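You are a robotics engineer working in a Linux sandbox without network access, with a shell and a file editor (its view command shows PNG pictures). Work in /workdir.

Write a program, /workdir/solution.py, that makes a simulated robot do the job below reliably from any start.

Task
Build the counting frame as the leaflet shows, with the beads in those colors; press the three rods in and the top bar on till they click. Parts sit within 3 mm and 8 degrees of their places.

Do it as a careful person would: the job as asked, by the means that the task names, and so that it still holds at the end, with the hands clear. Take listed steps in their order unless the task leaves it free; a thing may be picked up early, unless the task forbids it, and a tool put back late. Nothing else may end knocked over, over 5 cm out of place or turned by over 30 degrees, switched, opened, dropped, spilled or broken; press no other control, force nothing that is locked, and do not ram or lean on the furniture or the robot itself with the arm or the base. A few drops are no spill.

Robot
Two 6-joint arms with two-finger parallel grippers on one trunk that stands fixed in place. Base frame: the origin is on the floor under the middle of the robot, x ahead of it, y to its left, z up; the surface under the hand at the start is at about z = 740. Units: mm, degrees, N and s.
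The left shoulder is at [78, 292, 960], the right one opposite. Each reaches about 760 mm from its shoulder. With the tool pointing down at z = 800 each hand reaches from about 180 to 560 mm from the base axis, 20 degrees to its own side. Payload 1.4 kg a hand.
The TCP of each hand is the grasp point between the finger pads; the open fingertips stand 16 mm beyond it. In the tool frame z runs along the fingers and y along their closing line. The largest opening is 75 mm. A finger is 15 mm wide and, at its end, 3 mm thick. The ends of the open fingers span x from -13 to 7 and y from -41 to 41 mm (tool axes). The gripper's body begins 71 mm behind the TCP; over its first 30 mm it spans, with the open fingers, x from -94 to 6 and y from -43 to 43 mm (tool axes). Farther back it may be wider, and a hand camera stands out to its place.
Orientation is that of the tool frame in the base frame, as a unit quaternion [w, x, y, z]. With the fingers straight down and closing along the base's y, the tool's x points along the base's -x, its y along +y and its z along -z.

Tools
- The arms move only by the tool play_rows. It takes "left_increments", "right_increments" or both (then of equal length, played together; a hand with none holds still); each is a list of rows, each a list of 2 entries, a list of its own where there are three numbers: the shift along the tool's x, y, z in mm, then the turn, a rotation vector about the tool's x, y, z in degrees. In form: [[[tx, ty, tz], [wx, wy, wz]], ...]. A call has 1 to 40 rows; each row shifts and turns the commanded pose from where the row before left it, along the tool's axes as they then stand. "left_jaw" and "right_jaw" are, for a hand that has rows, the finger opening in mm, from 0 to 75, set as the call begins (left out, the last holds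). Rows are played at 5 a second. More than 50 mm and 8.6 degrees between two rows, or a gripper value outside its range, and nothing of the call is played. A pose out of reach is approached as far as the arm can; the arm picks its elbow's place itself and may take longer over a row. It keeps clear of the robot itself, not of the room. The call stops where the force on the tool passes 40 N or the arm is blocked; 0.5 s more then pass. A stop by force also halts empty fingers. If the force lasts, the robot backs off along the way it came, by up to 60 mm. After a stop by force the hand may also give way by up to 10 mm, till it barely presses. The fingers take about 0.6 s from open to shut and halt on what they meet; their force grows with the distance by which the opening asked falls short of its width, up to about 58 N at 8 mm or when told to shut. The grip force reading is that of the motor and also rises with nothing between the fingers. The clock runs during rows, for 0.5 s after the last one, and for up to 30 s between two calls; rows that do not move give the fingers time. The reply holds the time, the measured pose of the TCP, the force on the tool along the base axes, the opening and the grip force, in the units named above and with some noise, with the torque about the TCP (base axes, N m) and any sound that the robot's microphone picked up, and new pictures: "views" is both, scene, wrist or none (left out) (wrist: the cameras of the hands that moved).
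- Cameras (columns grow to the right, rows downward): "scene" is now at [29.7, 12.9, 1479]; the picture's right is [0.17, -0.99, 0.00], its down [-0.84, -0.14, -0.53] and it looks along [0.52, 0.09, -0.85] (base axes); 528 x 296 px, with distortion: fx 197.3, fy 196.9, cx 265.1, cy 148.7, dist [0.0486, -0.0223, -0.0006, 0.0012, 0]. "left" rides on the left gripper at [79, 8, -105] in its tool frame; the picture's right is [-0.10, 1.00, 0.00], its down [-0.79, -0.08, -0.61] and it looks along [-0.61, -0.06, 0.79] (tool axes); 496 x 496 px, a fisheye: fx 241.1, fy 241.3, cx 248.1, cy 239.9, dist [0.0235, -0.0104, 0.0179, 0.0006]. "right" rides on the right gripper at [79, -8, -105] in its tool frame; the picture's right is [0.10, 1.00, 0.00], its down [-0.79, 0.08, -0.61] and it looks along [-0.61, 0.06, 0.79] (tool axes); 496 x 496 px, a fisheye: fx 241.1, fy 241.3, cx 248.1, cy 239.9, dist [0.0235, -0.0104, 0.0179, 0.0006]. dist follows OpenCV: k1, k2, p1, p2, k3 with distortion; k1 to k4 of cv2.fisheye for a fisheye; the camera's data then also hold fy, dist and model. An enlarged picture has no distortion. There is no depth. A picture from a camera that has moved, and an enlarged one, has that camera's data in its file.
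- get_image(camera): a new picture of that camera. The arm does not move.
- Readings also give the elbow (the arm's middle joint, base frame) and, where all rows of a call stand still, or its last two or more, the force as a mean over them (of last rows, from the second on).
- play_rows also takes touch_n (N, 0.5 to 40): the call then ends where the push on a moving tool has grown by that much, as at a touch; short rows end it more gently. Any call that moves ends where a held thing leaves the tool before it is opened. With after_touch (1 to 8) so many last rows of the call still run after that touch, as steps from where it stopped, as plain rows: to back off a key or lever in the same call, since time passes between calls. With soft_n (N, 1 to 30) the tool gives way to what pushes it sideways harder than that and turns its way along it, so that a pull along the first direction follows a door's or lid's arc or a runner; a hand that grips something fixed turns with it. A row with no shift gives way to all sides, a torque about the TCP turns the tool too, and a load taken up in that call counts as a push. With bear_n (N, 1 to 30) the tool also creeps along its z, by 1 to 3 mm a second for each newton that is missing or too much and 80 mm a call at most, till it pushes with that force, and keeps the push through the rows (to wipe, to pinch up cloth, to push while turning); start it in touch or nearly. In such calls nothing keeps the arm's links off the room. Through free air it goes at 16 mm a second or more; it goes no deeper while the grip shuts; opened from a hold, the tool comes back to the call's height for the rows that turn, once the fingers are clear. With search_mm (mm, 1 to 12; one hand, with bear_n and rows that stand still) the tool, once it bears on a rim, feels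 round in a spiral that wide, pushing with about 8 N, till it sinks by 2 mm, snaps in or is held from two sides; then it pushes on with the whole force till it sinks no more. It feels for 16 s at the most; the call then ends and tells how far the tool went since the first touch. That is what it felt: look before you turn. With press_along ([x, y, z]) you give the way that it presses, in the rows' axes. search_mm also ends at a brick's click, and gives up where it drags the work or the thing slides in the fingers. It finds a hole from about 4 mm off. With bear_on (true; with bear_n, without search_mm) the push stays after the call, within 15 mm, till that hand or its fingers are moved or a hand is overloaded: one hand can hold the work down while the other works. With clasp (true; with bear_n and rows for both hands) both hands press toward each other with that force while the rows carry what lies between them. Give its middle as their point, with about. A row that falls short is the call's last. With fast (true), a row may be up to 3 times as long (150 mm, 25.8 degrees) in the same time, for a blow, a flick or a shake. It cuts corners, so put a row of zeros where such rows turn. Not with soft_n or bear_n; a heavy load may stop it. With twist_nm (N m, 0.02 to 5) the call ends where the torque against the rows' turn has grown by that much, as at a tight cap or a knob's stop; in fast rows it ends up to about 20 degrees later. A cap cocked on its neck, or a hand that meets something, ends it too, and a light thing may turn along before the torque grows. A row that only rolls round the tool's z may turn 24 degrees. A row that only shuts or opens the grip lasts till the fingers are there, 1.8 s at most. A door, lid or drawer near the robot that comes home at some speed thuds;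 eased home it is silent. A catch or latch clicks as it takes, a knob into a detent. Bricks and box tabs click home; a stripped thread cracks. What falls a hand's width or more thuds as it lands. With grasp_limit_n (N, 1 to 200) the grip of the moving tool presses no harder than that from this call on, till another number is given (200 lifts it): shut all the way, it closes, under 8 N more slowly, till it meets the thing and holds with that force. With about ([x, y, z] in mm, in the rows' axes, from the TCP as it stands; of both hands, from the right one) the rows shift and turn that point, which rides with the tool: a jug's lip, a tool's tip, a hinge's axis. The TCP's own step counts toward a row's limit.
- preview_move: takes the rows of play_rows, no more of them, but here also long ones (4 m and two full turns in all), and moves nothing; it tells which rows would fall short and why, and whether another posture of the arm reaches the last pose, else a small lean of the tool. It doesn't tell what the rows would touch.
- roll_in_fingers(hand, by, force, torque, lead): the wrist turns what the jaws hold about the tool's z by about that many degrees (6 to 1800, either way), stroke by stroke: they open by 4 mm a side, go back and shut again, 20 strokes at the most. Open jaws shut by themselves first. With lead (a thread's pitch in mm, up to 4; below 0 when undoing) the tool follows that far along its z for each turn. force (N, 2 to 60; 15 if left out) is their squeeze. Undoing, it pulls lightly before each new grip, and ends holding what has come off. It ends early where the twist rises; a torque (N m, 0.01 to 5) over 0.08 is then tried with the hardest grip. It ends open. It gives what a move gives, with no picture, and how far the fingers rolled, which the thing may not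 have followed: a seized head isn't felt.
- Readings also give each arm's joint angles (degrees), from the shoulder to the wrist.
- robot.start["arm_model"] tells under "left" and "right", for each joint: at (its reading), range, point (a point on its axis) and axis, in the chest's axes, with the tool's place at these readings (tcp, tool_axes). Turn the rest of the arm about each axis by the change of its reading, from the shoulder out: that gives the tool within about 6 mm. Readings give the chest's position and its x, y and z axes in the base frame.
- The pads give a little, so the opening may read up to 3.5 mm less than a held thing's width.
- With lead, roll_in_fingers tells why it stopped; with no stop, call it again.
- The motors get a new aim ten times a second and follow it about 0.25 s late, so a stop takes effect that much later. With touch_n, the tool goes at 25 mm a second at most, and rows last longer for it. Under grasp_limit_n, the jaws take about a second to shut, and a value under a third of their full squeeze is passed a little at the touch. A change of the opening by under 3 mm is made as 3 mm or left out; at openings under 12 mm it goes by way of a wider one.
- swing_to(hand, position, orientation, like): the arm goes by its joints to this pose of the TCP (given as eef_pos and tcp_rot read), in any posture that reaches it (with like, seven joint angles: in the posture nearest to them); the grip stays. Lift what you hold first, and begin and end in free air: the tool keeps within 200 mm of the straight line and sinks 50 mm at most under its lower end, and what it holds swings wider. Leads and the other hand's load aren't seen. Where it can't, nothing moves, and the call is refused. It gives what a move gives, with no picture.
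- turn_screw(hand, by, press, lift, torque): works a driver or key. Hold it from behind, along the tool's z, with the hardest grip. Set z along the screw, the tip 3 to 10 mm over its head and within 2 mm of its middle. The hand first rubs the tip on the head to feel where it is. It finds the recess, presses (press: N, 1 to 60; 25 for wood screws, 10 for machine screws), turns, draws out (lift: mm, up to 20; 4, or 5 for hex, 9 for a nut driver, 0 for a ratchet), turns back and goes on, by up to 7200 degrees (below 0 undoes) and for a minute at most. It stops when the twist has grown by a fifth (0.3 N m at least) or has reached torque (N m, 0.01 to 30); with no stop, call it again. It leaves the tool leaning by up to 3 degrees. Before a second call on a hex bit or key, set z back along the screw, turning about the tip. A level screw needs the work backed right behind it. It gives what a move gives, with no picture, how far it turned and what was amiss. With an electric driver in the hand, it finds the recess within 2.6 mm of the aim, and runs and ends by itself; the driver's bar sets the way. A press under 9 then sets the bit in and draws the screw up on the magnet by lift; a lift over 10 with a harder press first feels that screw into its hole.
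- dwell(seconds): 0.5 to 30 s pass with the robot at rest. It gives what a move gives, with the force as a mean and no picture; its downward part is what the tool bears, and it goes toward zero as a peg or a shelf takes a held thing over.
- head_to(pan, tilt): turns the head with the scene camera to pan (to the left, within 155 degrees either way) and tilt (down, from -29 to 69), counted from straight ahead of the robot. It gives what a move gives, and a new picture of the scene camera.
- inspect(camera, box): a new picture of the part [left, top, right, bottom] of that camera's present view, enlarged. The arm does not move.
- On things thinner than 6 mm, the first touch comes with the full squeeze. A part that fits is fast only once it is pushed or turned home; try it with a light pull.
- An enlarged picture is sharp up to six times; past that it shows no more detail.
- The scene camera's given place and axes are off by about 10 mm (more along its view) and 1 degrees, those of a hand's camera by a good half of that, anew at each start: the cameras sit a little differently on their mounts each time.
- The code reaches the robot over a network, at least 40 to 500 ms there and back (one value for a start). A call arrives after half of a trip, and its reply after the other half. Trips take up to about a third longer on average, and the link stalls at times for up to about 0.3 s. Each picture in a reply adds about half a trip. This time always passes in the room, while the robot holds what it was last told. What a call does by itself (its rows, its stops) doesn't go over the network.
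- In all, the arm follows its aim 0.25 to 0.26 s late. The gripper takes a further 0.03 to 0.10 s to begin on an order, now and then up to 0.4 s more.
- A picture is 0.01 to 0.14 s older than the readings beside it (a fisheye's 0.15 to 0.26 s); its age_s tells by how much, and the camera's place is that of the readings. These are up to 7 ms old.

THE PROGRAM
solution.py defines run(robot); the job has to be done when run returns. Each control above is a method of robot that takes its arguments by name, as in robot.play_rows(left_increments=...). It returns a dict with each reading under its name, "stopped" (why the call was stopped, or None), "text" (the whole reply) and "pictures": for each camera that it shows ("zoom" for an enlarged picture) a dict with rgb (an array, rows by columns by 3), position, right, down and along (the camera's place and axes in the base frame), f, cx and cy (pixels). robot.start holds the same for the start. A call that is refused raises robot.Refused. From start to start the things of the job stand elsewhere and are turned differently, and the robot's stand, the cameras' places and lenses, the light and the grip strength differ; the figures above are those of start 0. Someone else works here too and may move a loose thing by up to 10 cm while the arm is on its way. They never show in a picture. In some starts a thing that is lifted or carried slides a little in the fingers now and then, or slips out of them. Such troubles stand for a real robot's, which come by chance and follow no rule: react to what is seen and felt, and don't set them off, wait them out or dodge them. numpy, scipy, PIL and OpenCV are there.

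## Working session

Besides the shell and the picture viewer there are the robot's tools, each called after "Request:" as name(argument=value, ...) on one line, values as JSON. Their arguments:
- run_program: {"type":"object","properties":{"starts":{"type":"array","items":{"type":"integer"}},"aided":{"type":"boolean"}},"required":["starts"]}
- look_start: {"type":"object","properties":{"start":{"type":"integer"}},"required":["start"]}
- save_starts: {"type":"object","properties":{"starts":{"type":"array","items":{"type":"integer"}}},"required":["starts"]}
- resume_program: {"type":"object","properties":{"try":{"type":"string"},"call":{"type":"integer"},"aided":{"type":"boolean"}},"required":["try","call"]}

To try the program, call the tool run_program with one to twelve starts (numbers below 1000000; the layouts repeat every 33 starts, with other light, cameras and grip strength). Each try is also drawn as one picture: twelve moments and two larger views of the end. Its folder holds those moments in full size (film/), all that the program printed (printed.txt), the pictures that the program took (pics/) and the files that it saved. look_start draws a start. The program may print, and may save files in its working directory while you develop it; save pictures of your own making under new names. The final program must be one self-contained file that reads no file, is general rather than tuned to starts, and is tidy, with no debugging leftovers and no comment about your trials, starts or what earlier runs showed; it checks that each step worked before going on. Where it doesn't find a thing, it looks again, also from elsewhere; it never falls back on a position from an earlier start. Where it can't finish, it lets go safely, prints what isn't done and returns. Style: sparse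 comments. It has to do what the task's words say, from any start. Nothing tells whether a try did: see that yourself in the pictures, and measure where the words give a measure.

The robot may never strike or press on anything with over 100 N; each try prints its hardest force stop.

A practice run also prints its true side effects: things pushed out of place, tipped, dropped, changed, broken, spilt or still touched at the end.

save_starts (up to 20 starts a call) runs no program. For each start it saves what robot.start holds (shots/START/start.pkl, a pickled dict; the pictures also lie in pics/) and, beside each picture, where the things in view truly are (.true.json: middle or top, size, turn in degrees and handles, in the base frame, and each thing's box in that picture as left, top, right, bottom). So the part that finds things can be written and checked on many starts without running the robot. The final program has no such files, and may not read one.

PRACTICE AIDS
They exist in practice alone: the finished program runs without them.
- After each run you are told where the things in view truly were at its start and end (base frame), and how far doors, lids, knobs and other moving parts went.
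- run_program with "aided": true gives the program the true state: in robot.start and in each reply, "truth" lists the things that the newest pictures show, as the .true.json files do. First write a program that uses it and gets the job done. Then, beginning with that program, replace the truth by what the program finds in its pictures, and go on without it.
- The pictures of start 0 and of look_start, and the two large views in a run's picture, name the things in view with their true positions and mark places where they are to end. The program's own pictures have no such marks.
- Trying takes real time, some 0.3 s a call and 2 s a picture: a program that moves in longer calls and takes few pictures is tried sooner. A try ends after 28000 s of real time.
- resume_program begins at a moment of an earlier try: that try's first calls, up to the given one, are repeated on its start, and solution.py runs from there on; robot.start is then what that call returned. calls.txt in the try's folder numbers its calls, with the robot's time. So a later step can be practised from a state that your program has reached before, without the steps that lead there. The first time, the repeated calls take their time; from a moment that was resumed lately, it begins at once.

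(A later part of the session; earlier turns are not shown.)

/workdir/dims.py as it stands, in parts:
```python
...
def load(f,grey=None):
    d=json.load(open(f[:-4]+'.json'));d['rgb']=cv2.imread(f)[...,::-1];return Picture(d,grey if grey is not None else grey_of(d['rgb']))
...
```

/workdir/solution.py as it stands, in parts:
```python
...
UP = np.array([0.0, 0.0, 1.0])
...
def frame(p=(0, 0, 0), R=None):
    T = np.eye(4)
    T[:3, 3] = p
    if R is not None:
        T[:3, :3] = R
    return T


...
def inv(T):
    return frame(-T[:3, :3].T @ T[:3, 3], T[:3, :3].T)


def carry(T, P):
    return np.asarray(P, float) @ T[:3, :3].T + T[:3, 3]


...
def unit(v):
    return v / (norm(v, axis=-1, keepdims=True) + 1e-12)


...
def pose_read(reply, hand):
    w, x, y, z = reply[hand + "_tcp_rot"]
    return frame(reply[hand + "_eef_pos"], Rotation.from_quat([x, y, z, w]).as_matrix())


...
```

View /workdir/runs/023_start11/film.png

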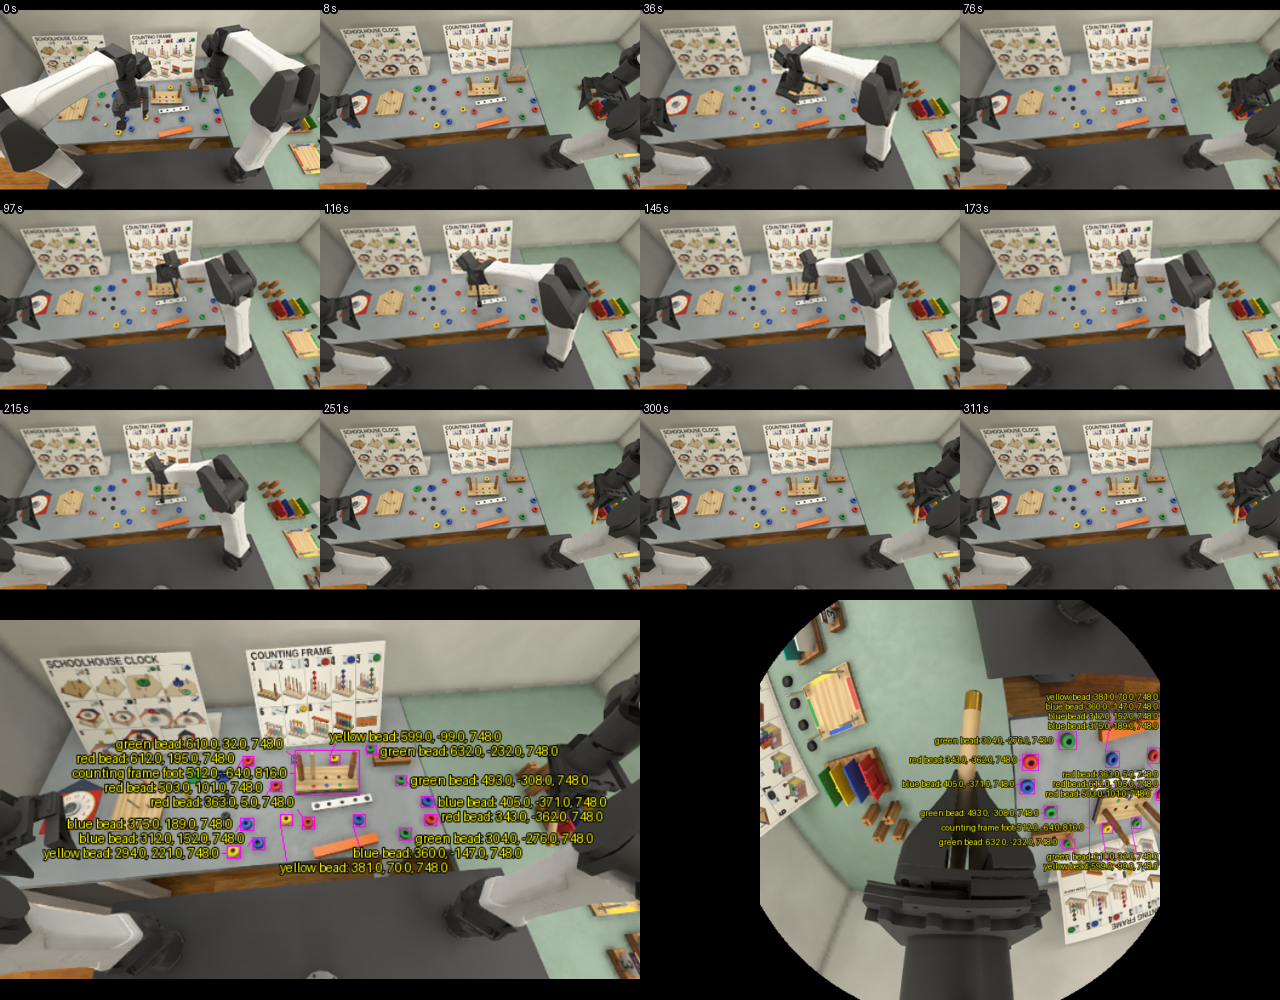

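```bash
cd /workdir && cp -r src src_023
python - <<'E'
import pickle,numpy as np
np.set_printoptions(precision=1,suppress=True,linewidth=200)
L=pickle.load(open('runs/023_start11/log.pkl','rb'))
for i,(n,k,r) in enumerate(L):
    if 30<=i<=147:
        if n=='play_rows': print(i,len(k.get('right_increments',[])),k.get('right_jaw',''),np.array(r['right_eef_pos']),np.array(r['right_force']),r['right_gripper_width'],r.get('heard',''))
        else: print(i,n)
E
```

```text
30 get_image
31 0  [ 206.  -486.7 1002.2] [ 1.1 -0.1 -1.4] 36.0 
32 15 30.0 [ 507.7 -295.8  862.1] [-1.5 -1.   0.4] 30.1 
33 get_image
34 4  [ 527.1 -293.   853.9] [-4.6 -1.2  1.4] 30.1 
35 7  [ 568.4 -292.8  836.1] [-3.6 -0.1  0.8] 30.1 
36 4 0.0 [ 568.5 -293.2  835.7] [-3.9 -0.6 -0.6] 10.7 
37 6  [ 567.7 -293.8  877.3] [-0.3 -0.5 -3.3] 10.6 
38 19  [507.8  -8.9 877.4] [-5.7 -3.2  0.9] 10.6 
39 5  [513.1 -27.5 863.7] [-2.6 -0.4 -0.3] 10.6 
40 get_image
41 inspect
42 3  [511.2 -25.7 858.1] [-5.8 -2.8 -0.3] 10.6 
43 5  [512.4 -23.3 853.6] [-0.8 -1.8  4.1] 10.6 
44 3  [514.2 -28.8 853. ] [-0.9  0.7  3. ] 10.6 
45 3  [515.3 -31.1 852. ] [0.  1.8 1.1] 10.6 
46 3  [515.7 -31.6 851.8] [0.1 1.9 3. ] 10.6 
47 3  [515.8 -31.8 851.5] [-0.9  2.1  2.5] 10.6 
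48 11  [503.6  -8.1 848.4] [ 1.  -1.3  1.4] 10.6 
49 4  [503.1  -8.3 842.5] [0.7 0.  3.8] 10.6 
50 4  [502.1  -7.4 841.3] [ 0.2 -0.7  5.7] 10.6 
51 4  [501.2  -8.3 838.8] [-0.3  0.1  8.3] 10.6 
52 4  [499.9  -7.9 835.8] [ 1.2 -0.8 13. ] 10.6 snap
53 6  [504.2  -8.3 843.1] [ 1.3 -0.5 -0.7] 10.6 
54 3 28.0 [504.3  -8.5 842.8] [-1.  -1.9  0.5] 27.5 
55 6  [465.4 -27.8 845.2] [ 2.7  1.5 -1.2] 27.5 
56 6 30.0 [445.9  -5.1 941.2] [-0.1  0.  -1.6] 30.6 
57 get_image
58 17 30.0 [ 508.8 -329.8  861.3] [-3.5  1.2  0. ] 30.6 
59 get_image
60 4  [ 528.5 -332.4  854.6] [-2.1  1.   1.8] 30.6 
61 7  [ 566.5 -341.   833.6] [-4.5  1.3  1.4] 30.6 
62 4 0.0 [ 566.5 -341.1  833.7] [-2.9 -0.2  0.3] 10.9 
63 6  [ 566.  -341.1  875.5] [-0.5 -0.6 -2.6] 10.9 
64 22  [500.5 -49.5 866.3] [-3.3 -3.5  0. ] 10.9 
65 5  [508.1 -64.5 862.4] [ 1.4  1.  -0.5] 10.9 
66 get_image
67 inspect
68 3  [508.8 -64.4 854.8] [-3.4 -1.9  0. ] 10.9 
69 5  [508.5 -63.5 849.8] [-3.9 -0.9  5.6] 10.9 
70 3  [508.9 -64.9 849.5] [-2.1 -0.3  6.9] 10.9 
71 3  [509.4 -65.8 849.7] [-0.4  0.6  5.1] 10.9 
72 3  [509.3 -66.  849.5] [-1.6  0.6  3.9] 10.9 
73 3  [510.9 -69.7 848.9] [0.5 1.8 3.9] 10.9 
74 11  [499.  -46.9 849.2] [-1.4 -0.6  5.7] 10.9 
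75 6  [500.5 -47.2 865.7] [ 0.5  0.  -2.1] 10.9 
76 6  [508.4 -63.2 861. ] [ 2.6  2.7 -0.8] 10.9 
77 get_image
78 inspect
79 3  [509.2 -64.4 857.6] [0.1 0.7 1.3] 10.9 
80 2  [508.5 -64.2 856. ] [-1.6 -0.4  1.2] 10.9 
81 5  [507.7 -63.4 850.2] [ 0.4 -0.2  6.3] 10.9 
82 3  [509.  -66.2 849.3] [-0.8  1.4  4.6] 10.9 
83 3  [509.2 -67.1 849.8] [-0.5  1.7  4.8] 10.9 
84 3  [509.5 -67.5 849.7] [-0.7  2.4  6.2] 10.9 
85 3  [509.5 -67.8 849.4] [-1.3  1.6  5.6] 10.9 
86 11  [497.3 -47.  849. ] [-1.8 -0.3  7.4] 10.9 
87 5  [498.  -48.5 866.6] [-0.4  0.5 -2.2] 10.9 
88 6  [509.6 -62.1 861.9] [2.8 2.1 0.4] 10.9 
89 get_image
90 inspect
91 3  [510.3 -64.3 852.8] [-0.1  0.4 -0.3] 10.9 
92 2  [507.7 -65.3 851.9] [-3.8 -2.4 -0.2] 10.9 
93 2  [512.4 -61.1 858.6] [-1.9 -0.7 -2.3] 10.9 
94 2  [509.4 -61.2 856.2] [ 4.1  1.7 -1.2] 10.9 
95 5  [508.  -60.8 850.2] [2.8 2.  5.7] 10.9 
96 3  [509.2 -64.6 849.6] [-1.   1.6  4.3] 10.9 
97 3  [509.4 -65.  849.5] [-0.3  1.5  5. ] 10.9 
98 3  [509.6 -65.3 849.3] [-0.2  1.9  5.7] 10.9 
99 3  [510.  -66.2 849.3] [-0.1  1.2  6.5] 10.9 
100 11  [499.2 -47.8 849.2] [-0.7 -0.8  6.2] 10.9 
101 4  [500.  -48.  848.2] [-2.2  0.6 10.6] 10.9 
102 6  [500.4 -48.2 865.5] [-0.3 -1.1 -2.4] 10.9 
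103 6  [507.3 -65.1 861.9] [ 3.2  2.4 -0.8] 10.9 
104 get_image
105 inspect
106 3  [507.1 -63.5 854.6] [ 1.  -0.1  1.4] 10.9 
107 5  [506.2 -63.2 849.9] [ 0.6 -0.2  3.8] 10.9 
108 3  [508.  -66.9 849.7] [-2.5 -0.3  4.3] 10.9 
109 3  [508.4 -67.6 849.7] [-0.7  1.6  4.9] 10.9 
110 3  [508.5 -68.1 849.6] [-2.6  0.2  3.3] 10.9 
111 3  [508.8 -69.1 849.1] [-2.3  1.6  4.7] 10.9 
112 11  [497.5 -46.4 849.1] [-2.  -0.4  6.3] 10.9 
113 4  [499.5 -46.9 848.3] [-0.8  0.3  9.5] 10.9 
114 7  [499.8 -47.1 865.2] [ 0.5 -0.9 -1. ] 10.9 
115 6  [512.9 -62.3 862.4] [ 2.1  1.8 -1.3] 10.9 
116 get_image
117 inspect
118 3  [511.3 -61.3 857.6] [1.5 0.6 0.4] 10.9 
119 5  [510.9 -61.6 849. ] [-3.2 -1.6  4. ] 10.9 
120 3  [512.9 -65.3 849. ] [0.  1.9 4.4] 10.9 
121 3  [512.7 -66.2 848.7] [0.2 1.1 4.2] 10.9 
122 3  [512.9 -66.7 848.7] [1.  2.3 4.9] 10.9 
123 3  [515.  -70.7 848.4] [-0.2  0.5  4.9] 10.9 
124 11  [502.2 -50.4 849.5] [0.9 1.4 7.4] 10.9 
125 4  [501.9 -50.  848.3] [-0.7  0.9  9.1] 10.9 
126 7  [502.9 -50.9 867. ] [-0.8  0.1 -2.5] 10.9 
127 6  [507.7 -65.3 862.3] [ 2.9  1.8 -0.3] 10.9 
128 get_image
129 inspect
130 3  [505.9 -64.  858.2] [ 2.2  0.3 -0.7] 10.9 
131 5  [504.8 -64.5 849.5] [-1.7 -1.7  5.2] 10.9 
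132 3  [506.8 -68.3 849.1] [-1.5  1.2  5.9] 10.9 
133 3  [507.1 -68.8 849.2] [1.3 0.8 5.9] 10.9 
134 3  [507.2 -69.4 848.9] [-0.8  1.   5. ] 10.9 
135 3  [507.4 -69.8 848.9] [-0.5  1.3  5.4] 10.9 
136 11  [496.5 -47.5 848.9] [-0.8  1.3  8. ] 10.9 
137 4  [498.1 -47.6 848.2] [-4.1 -1.2  8.6] 10.9 
138 4  [497.8 -46.9 849.7] [3.2 3.5 5. ] 10.9 
139 4  [496.  -46.6 846.7] [-0.4 -1.1  6.1] 10.9 
140 4  [495.  -46.1 844.9] [ 0.1 -1.2  9.2] 10.9 
141 4  [494.2 -45.4 843.5] [ 3.1  2.5 12.7] 10.9 
142 4  [491.5 -45.3 839.7] [ 2.3 -0.3 16.1] 10.9 
143 4  [490.9 -44.6 838. ] [ 2.6  1.6 20.3] 10.9 
144 4  [489.5 -44.5 833. ] [ 2.   2.  21.7] 10.9 
145 4  [500.5 -42.  849.5] [-1.2 -1.1  3.5] 10.9 
146 0  [500.9 -42.3 850. ] [-2.4 -3.4  2.7] 10.9 
147 3  [500.9 -42.3 850. ] [-2.9 -3.   3. ] 10.9 
```

```bash
cd /workdir && cat > an50.py <<'E'
import pickle,glob,sys
exec(open('solution.py').read())
for f in sorted(glob.glob('runs/023_*/log.pkl')):
    L=pickle.load(open(f,'rb'))
    P=[(i,k,r) for i,(n,k,r) in enumerate(L) if n=='play_rows' and 'right_increments' in k]
    own=None
    for j,(i,k,r) in enumerate(P):
        T=pose_read(r,'right')
        if k.get('right_jaw')==0 and 9<r['right_gripper_width']<13:
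            own=inv(T)@frame((*carry(T,(-3,0,4))[:2],T[2,3]-81))
        if len(k['right_increments'])==11 and [len(p[1]['right_increments']) for p in P[j-5:j]]==[5,3,3,3,3]:
            E=[pose_read(p[2],'right')@own for p in P[j-6:j+2]]
            way=unit(E[0][:3,2]*(1,1,0));side=np.cross(UP,way)
            d=np.array([e[:3,3]-E[0][:3,3] for e in E])
            print(f[14:16],i,'way',(d@way)[1:7],'side',(d@side)[[1,5,6]],'z',d[1:7,2],'Fz',np.array([p[2]['right_force'][2] for p in P[j-6:j]]).round())
E
python an50.py
```

```text
10 47 way [-1.2  1.1  2.   3.   6.2 -0.5] side [-3.1 -3.9 -1.3] z [ -6.1  -6.6  -6.7  -7.2  -7.4 -14.6] Fz [-1.  4.  4.  5.  4.  4.]
10 75 way [-2.8  0.7  1.1  2.1  6.3 -0.2] side [-0.1 -0.8 -0.7] z [ -5.3  -5.7  -5.9  -6.   -7.1 -16.2] Fz [-1.  5.  5.  5.  5.  2.]
10 101 way [-0.   5.6  6.5  7.   7.5  2. ] side [-0.  -2.4  0.3] z [ -4.5  -5.9  -5.6  -5.7  -5.4 -15.1] Fz [ 1.  4. -0. -3. -2. -2.]
11 48 way [-0.8  4.4  6.8  7.7  7.9  1.3] side [2.9 0.7 2.2] z [ -4.6  -5.1  -6.1  -6.3  -6.6 -12.5] Fz [-0.  4.  3.  1.  3.  2.]
11 74 way [-1.  -0.2  0.5  0.7  5.7  0.8] side [ 0.2 -1.1 -1.4] z [-5.  -5.1 -4.8 -5.  -5.9 -9.2] Fz [0. 6. 7. 5. 4. 4.]
11 86 way [-0.8  1.4  2.   2.9  3.1  0.7] side [-0.9 -1.7 -3.5] z [ -5.9  -6.6  -6.   -6.2  -6.5 -10.5] Fz [1. 6. 5. 5. 6. 6.]
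11 100 way [-1.3  1.7  2.1  2.6  3.8  4.2] side [-1.9 -3.  -4.5] z [ -6.   -6.3  -6.4  -6.6  -6.7 -10.5] Fz [-1.  6.  4.  5.  6.  6.]
11 112 way [0.  3.3 4.  4.5 5.4 1. ] side [-1.3 -1.8 -2.4] z [-4.9 -4.9 -4.8 -5.  -5.4 -8.9] Fz [1. 4. 4. 5. 3. 5.]
11 124 way [ 0.4  4.1  4.7  5.3 10.5  8. ] side [-0.7 -0.9 -3.2] z [ -8.7  -8.6  -8.8  -8.9  -9.4 -11.2] Fz [0. 4. 4. 4. 5. 5.]
11 136 way [0.  3.5 4.  4.6 5.3 1.5] side [-1.6 -1.4 -2.4] z [ -8.7  -8.9  -8.8  -9.1  -9.2 -12.1] Fz [-1.  5.  6.  6.  5.  5.]
11 170 way [-1.4  2.4  2.9  3.3  3.9  0.1] side [1.3 0.6 0.7] z [-1.  -1.4 -1.4 -1.4 -1.4 -4.6] Fz [1. 5. 2. 3. 4. 4.]
12 45 way [0.2 3.7 7.8 8.5 8.7 9.5] side [ 0.9  0.8 -0.9] z [ -4.8  -5.1  -6.   -6.8  -7.7 -12.1] Fz [1. 5. 2. 2. 0. 0.]
12 72 way [-0.4  2.3  2.9  8.3  8.6  9.1] side [2.  0.1 0.2] z [ -3.   -3.2  -3.4  -5.2  -5.9 -13.2] Fz [-1.  7.  7.  6.  2.  2.]
12 97 way [-0.5  5.5  5.8  6.2  6.6  9.5] side [-2.6 -0.8  2. ] z [ -3.5  -5.4  -5.5  -5.6  -5.8 -15.6] Fz [0. 3. 2. 1. 0. 1.]
13 44 way [1.3 4.7 5.4 6.  6.4 2.1] side [1.2 0.6 1.3] z [ -4.6  -6.3  -6.3  -6.7  -6.7 -13.5] Fz [0. 2. 2. 1. 2. 1.]
13 69 way [-0.3  1.5  1.9  2.5  6.2  3.4] side [1.1 0.3 1.1] z [ -3.8  -4.   -4.   -3.9  -5.6 -15.9] Fz [0. 5. 5. 4. 7. 2.]
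13 98 way [0.9 6.2 6.7 7.4 7.9 7.3] side [-0.5 -0.9 -0.6] z [ -3.7  -4.   -4.3  -4.5  -4.6 -11.7] Fz [1. 5. 0. 0. 1. 1.]
14 50 way [0.2 1.2 2.8 3.7 7.1 3. ] side [0.2 0.  0.8] z [ -3.3  -3.6  -4.   -4.3  -7.4 -14.4] Fz [2. 5. 3. 4. 4. 3.]
14 78 way [-0.2  2.9  3.6  4.2  8.8  5.1] side [ 0.6 -0.9  0.5] z [ -4.6  -4.8  -5.   -5.2  -5.9 -15.9] Fz [0. 6. 6. 2. 4. 2.]
14 106 way [-0.3  3.2  3.7  4.6  5.   2. ] side [-2.5 -0.7  1.5] z [ -3.2  -5.7  -6.2  -6.3  -6.3 -15.2] Fz [-0.  4.  2.  0.  2.  0.]
15 45 way [0.2 2.8 4.3 8.8 9.4 9.7] side [-0.2 -0.8 -1.1] z [ -4.4  -5.   -5.   -6.4  -7.3 -14.3] Fz [1. 7. 4. 4. 2. 2.]
15 70 way [-0.7  1.6  2.5  3.2  3.8  6.2] side [ 0.5  1.1 -1.3] z [ -3.2  -3.3  -3.6  -3.6  -3.5 -14.8] Fz [1. 4. 3. 3. 3. 3.]
15 95 way [0.  5.5 6.5 6.9 7.6 8.8] side [-2.4 -1.4  0.1] z [ -4.2  -6.   -6.5  -6.8  -7.3 -15.5] Fz [1. 3. 1. 2. 2. 2.]
16 67 way [-0.1  4.4  7.4  8.4  8.8  7.3] side [ 0.3 -0.8 -0.6] z [ -4.1  -4.5  -5.   -5.5  -5.8 -10.9] Fz [-0.  4.  3.  3.  2.  2.]
16 94 way [-0.7  1.9  2.5  3.1  7.7  6.9] side [-0.3 -1.9 -0.8] z [ -4.7  -4.6  -4.3  -4.5  -5.7 -16.1] Fz [1. 6. 4. 4. 4. 3.]
16 122 way [-0.8  2.6  2.8  3.4  4.4  4. ] side [1.9 1.1 0.2] z [ -4.5  -4.6  -4.7  -4.4  -4.5 -13.1] Fz [1. 5. 2. 2. 3. 2.]
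4/ 60 way [-0.3  1.9  3.   4.3  5.5  4.5] side [-1.6 -2.6 -1.7] z [-5.4 -5.8 -6.1 -6.  -6.  -7. ] Fz [0. 3. 3. 3. 4. 5.]
4/ 72 way [-1.3  2.5  3.3  5.5  6.9  5.4] side [-0.5 -1.1  0.7] z [-3.5 -3.8 -3.9 -3.8 -4.4 -9.7] Fz [1. 5. 2. 4. 3. 3.]
4/ 96 way [0.3 2.5 5.9 6.3 6.7 4.8] side [1.1 0.4 0.8] z [ -4.1  -4.   -4.7  -5.1  -5.5 -13.9] Fz [-1.  4.  2.  2.  2.  3.]
4/ 124 way [-1.5  3.8  4.6  5.   5.9  6.1] side [-1.  -1.2  1.5] z [ -4.9  -6.8  -6.9  -6.9  -6.9 -15.4] Fz [-2.  2.  0. -0. -1.  0.]
5/ 62 way [-0.3  1.8  4.7  5.1  5.6  0.1] side [ 1.2 -2.2  0.1] z [ -4.1  -5.4  -7.6  -8.1  -8.1 -18.6] Fz [1. 3. 3. 2. 2. 2.]
5/ 88 way [-1.1  1.   2.2  2.7  6.6  0.1] side [1.7 0.3 0.9] z [ -4.5  -4.9  -5.2  -5.   -7.  -20.4] Fz [0. 7. 7. 5. 6. 3.]
5/ 117 way [0.4 5.7 6.3 6.9 7.5 3.7] side [2.  0.  3.1] z [ -6.1  -6.6  -6.8  -7.   -7.2 -16.4] Fz [-0.  3. -1.  0.  0.  1.]
6/ 60 way [-0.5  4.5  5.4  6.   6.1  4.5] side [1.5 1.2 1.5] z [ -5.7  -8.2  -8.3  -8.5  -8.2 -12.8] Fz [-1.  3.  1.  2.  2.  1.]
6/ 85 way [0.6 1.6 5.1 5.5 5.8 4.9] side [1.6 0.8 0.9] z [ -3.9  -4.1  -4.8  -6.   -6.3 -15.2] Fz [0. 3. 4. 2. 4. 3.]
6/ 111 way [-1.2  4.8  5.2  6.   6.7  6.1] side [-0.3 -1.2  1.5] z [ -4.2  -5.   -5.2  -5.6  -5.7 -13.2] Fz [0. 5. 0. 1. 1. 1.]
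7/ 46 way [-0.6  2.6  4.4  5.2  7.7  5.5] side [-0.4 -1.4 -0.8] z [ -4.6  -5.1  -5.1  -5.5  -5.8 -13.6] Fz [-2.  4.  2.  4.  5.  3.]
7/ 73 way [-0.1  3.7  5.8  6.2  6.4  4.2] side [2.3 0.5 0.1] z [ -3.4  -4.7  -5.5  -5.5  -5.9 -12.2] Fz [0. 6. 3. 2. 3. 2.]
7/ 101 way [-1.   4.1  4.6  5.1  5.8  5.6] side [-0.4  0.3  3.4] z [ -4.2  -5.3  -5.5  -6.   -6.1 -16.5] Fz [-1.  5. -0. -1.  1.  0.]
8/ 79 way [5.3 5.8 6.3 6.9 9.1 9.4] side [-0.9 -1.4  2.5] z [-3.3 -3.6 -3.5 -3.7 -4.  -9. ] Fz [-0.  4.  6.  4.  4.  4.]
8/ 106 way [-0.1  1.2  1.5  6.5  7.   6.7] side [1.3 0.1 0.6] z [ -4.9  -5.1  -5.1  -6.8  -7.3 -16.8] Fz [1. 6. 7. 4. 2. 2.]
8/ 131 way [0.1 5.4 5.9 6.8 7.3 8. ] side [-1.6 -1.4  2.1] z [ -3.3  -4.7  -5.2  -5.5  -5.6 -13.4] Fz [ 0.  3. -0.  0.  0. -1.]
```

```bash
cd /workdir && cat > lg.py <<'E'
# lg.py RUN lo hi : readings per call
import pickle,sys,numpy as np
np.set_printoptions(precision=1,suppress=True,linewidth=200)
L=pickle.load(open(f'runs/{sys.argv[1]}/log.pkl','rb'));p=0
for i,(n,k,r) in enumerate(L):
    p+=n in('get_image','inspect')
    if int(sys.argv[2])<=i<=int(sys.argv[3]):
        if n=='play_rows':
            h='right' if 'right_increments' in k else 'left'
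            print(i,r['t'],h[0],len(k[h+'_increments']),k.get(h+'_jaw',''),np.array(r[h+'_eef_pos']),np.array(r[h+'_force']).round(),r[h+'_gripper_width'],r.get('heard',''))
        elif k.get('camera')!='scene' or n=='get_image': print(i,n,k.get('camera'),'p',p)
E
python lg.py 023_start4 204 232; python lg.py 023_start14 452 476
```

```text
204 350.1 r 7  [ 549.2 -162.5  924. ] [-1.  0. -1.] 39.5 
205 352.4 r 8 39.5 [ 493.4 -159.   861.7] [-4. -2.  0.] 39.5 
206 get_image right p 52
207 inspect right p 53
208 360.3 r 11 48.0 [ 427.8 -389.6  800.9] [-2.  2.  0.] 47.9 
209 get_image right p 54
210 361.7 r 3  [ 423.7 -386.5  785. ] [0. 1. 3.] 47.9 
211 363.3 r 5  [ 424.9 -385.1  756.6] [ 0. -2.  3.] 47.9 
212 365.1 r 4 0.0 [ 425.7 -385.7  756.7] [-1. -0.  3.] 0.0 
213 366.4 l 3  [ 207.3  471.9 1002.2] [ 0. -1. -2.] 36.1 
214 367.6 r 3  [ 425.7 -385.7  756.7] [-2. -1.  3.] 0.0 
215 369.2 r 3 48.0 [ 429.  -372.6  757.5] [-1.  3.  5.] 48.3 
216 370.8 r 5  [ 426.1 -389.3  798.5] [-0.  1. -2.] 48.6 
217 373.8 r 12  [ 210.4 -470.9  997.9] [ 1.  0. -1.] 48.6 
218 get_image scene p 55
225 386.1 r 26 48.0 [432.4  -3.8 800.5] [0. 0. 1.] 48.6 
226 get_image right p 62
227 387.6 r 3  [432.4  -7.9 786.7] [1. 1. 1.] 48.6 
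228 389.2 r 5  [433.3  -8.3 758.2] [-2. -2.  5.] 48.3 
229 390.8 r 4 0.0 [433.   -7.9 758.3] [-1.  0.  2.] 32.7 
230 392.6 r 6  [434.9  -8.7 802.8] [-0. -0. -2.] 32.7 
231 396.7 r 15  [ 550.9 -210.7  922.9] [9. 2. 2.] 32.7 
232 get_image right p 63
452 854.1 r 2  [347.5 -91.3 757. ] [0. 2. 2.] 42.6 
453 855.3 r 2  [347.9 -91.8 756.9] [-5. -2.  1.] 42.6 
454 857.0 r 4 0.0 [350.5 -93.1 757. ] [-2. -2.  2.] 27.6 
455 858.9 r 6  [354.2 -95.3 802.1] [-2. -2. -2.] 27.6 
456 861.5 r 34  [ 315.1 -120.6  965.4] [ 1.  1. -1.] 0.0 thud
457 862.8 l 3  [210.  472.6 997. ] [ 1. -1. -1.] 40.4 
458 864.1 r 3  [ 315.3 -121.   965.4] [0. 0. 0.] 0.0 
459 868.4 r 17  [ 208.3 -473.8  998.1] [ 3. -2.  2.] 0.0 
460 get_image scene p 118
467 876.4 r 19 42.0 [ 326.6 -102.4  799.8] [-1. -3.  0.] 41.5 
468 get_image right p 125
469 878.1 r 3  [ 327.8 -107.7  786.9] [-0.  1.  2.] 41.5 
470 879.8 r 5  [ 327.3 -108.5  756.9] [-2. -1.  4.] 41.5 
471 881.1 r 2  [ 327.7 -108.3  756.8] [-1.  0.  3.] 41.5 
472 882.2 r 2  [ 327.7 -108.4  756.8] [-1. -1.  4.] 41.5 
473 883.9 r 4 0.0 [ 329.3 -108.   756.6] [-1.  1.  4.] 27.6 
474 885.8 r 6  [ 332.4 -108.3  801. ] [-1.  0. -3.] 27.6 
475 894.0 r 34  [511.2 -63.2 920.9] [ 0. -0.  1.] 27.4 
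476 get_image right p 126
```

```bash
cd /workdir && python lg.py 023_start8 346 392
```

```text
346 635.6 r 7  [ 550.4 -145.   881.7] [ 1. -1.  2.] 32.8 
347 637.5 r 6  [ 550.6 -145.4  847. ] [2. 1. 1.] 32.8 
348 638.9 r 3 40.0 [ 550.2 -145.7  845.4] [-1. -1.  1.] 39.6 
349 641.2 r 8  [ 550.3 -144.5  914.4] [-1. -0. -2.] 39.6 
350 643.2 r 6 39.6 [ 494.9 -140.5  839.1] [1. 1. 2.] 39.6 
351 get_image right p 98
352 inspect right p 99
353 651.8 r 20 0.0 [ 741.4 -309.1  780.6] [6. 0. 0.] 0.0 
354 get_image right p 100
355 653.1 r 2  [ 740.2 -302.   771.6] [2. 0. 2.] 0.0 
356 654.4 r 3  [ 744.3 -301.6  762.8] [-1. -0.  2.] 0.0 
357 655.9 r 3  [ 744.8 -301.7  761.7] [ 6. -1. -1.] 0.0 
358 656.9 r 2  [ 744.3 -302.2  760.4] [ 6.  0. -0.] 0.0 
359 658.0 r 2  [ 744.3 -302.5  760.1] [-5.  0.  1.] 0.0 
360 662.5 r 19  [ 676.3 -318.   751. ] [10. -0. -3.] 0.0 
361 664.1 r 5  [ 670.5 -316.2  781.9] [-0.  0. -3.] 0.0 
362 get_image right p 101
363 669.4 r 21  [ 214.  -462.9 1002.8] [ 1. -0.  0.] 0.0 
364 get_image scene p 102
371 680.2 r 23 0.0 [ 734.2 -309.2  780.5] [-8. -0.  1.] 0.0 
372 get_image right p 109
373 681.5 r 2  [ 734.2 -311.3  772.3] [-1.  0.  1.] 0.0 
374 682.9 r 3  [ 737.1 -315.9  761.4] [-4.  0.  2.] 0.0 
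375 683.9 r 2  [ 737.2 -315.6  759.5] [-7.  0.  2.] 0.0 
376 688.4 r 19  [ 674.7 -291.6  752.4] [7. 0. 0.] 0.0 
377 690.1 r 5  [ 672.  -291.7  784.8] [-1.  0. -2.] 0.0 
378 get_image right p 110
379 695.3 r 21  [ 213.9 -464.4  999.3] [ 2. -0. -1.] 0.0 
380 get_image scene p 111
387 703.6 r 23 48.0 [ 709.4 -287.   791. ] [-9. -1.  1.] 47.5 
388 get_image right p 118
389 705.2 l 3  [ 205.   471.7 1000.4] [2. 1. 1.] 39.6 
390 706.5 r 3  [ 709.4 -286.7  791.1] [-6. -1.  1.] 47.5 
391 707.7 r 3 48.0 [ 709.4 -286.7  791.1] [-7. -1.  0.] 47.5 
392 708.8 r 2  [ 711.4 -287.5  792.7] [-6. -0.  0.] 47.5 
```

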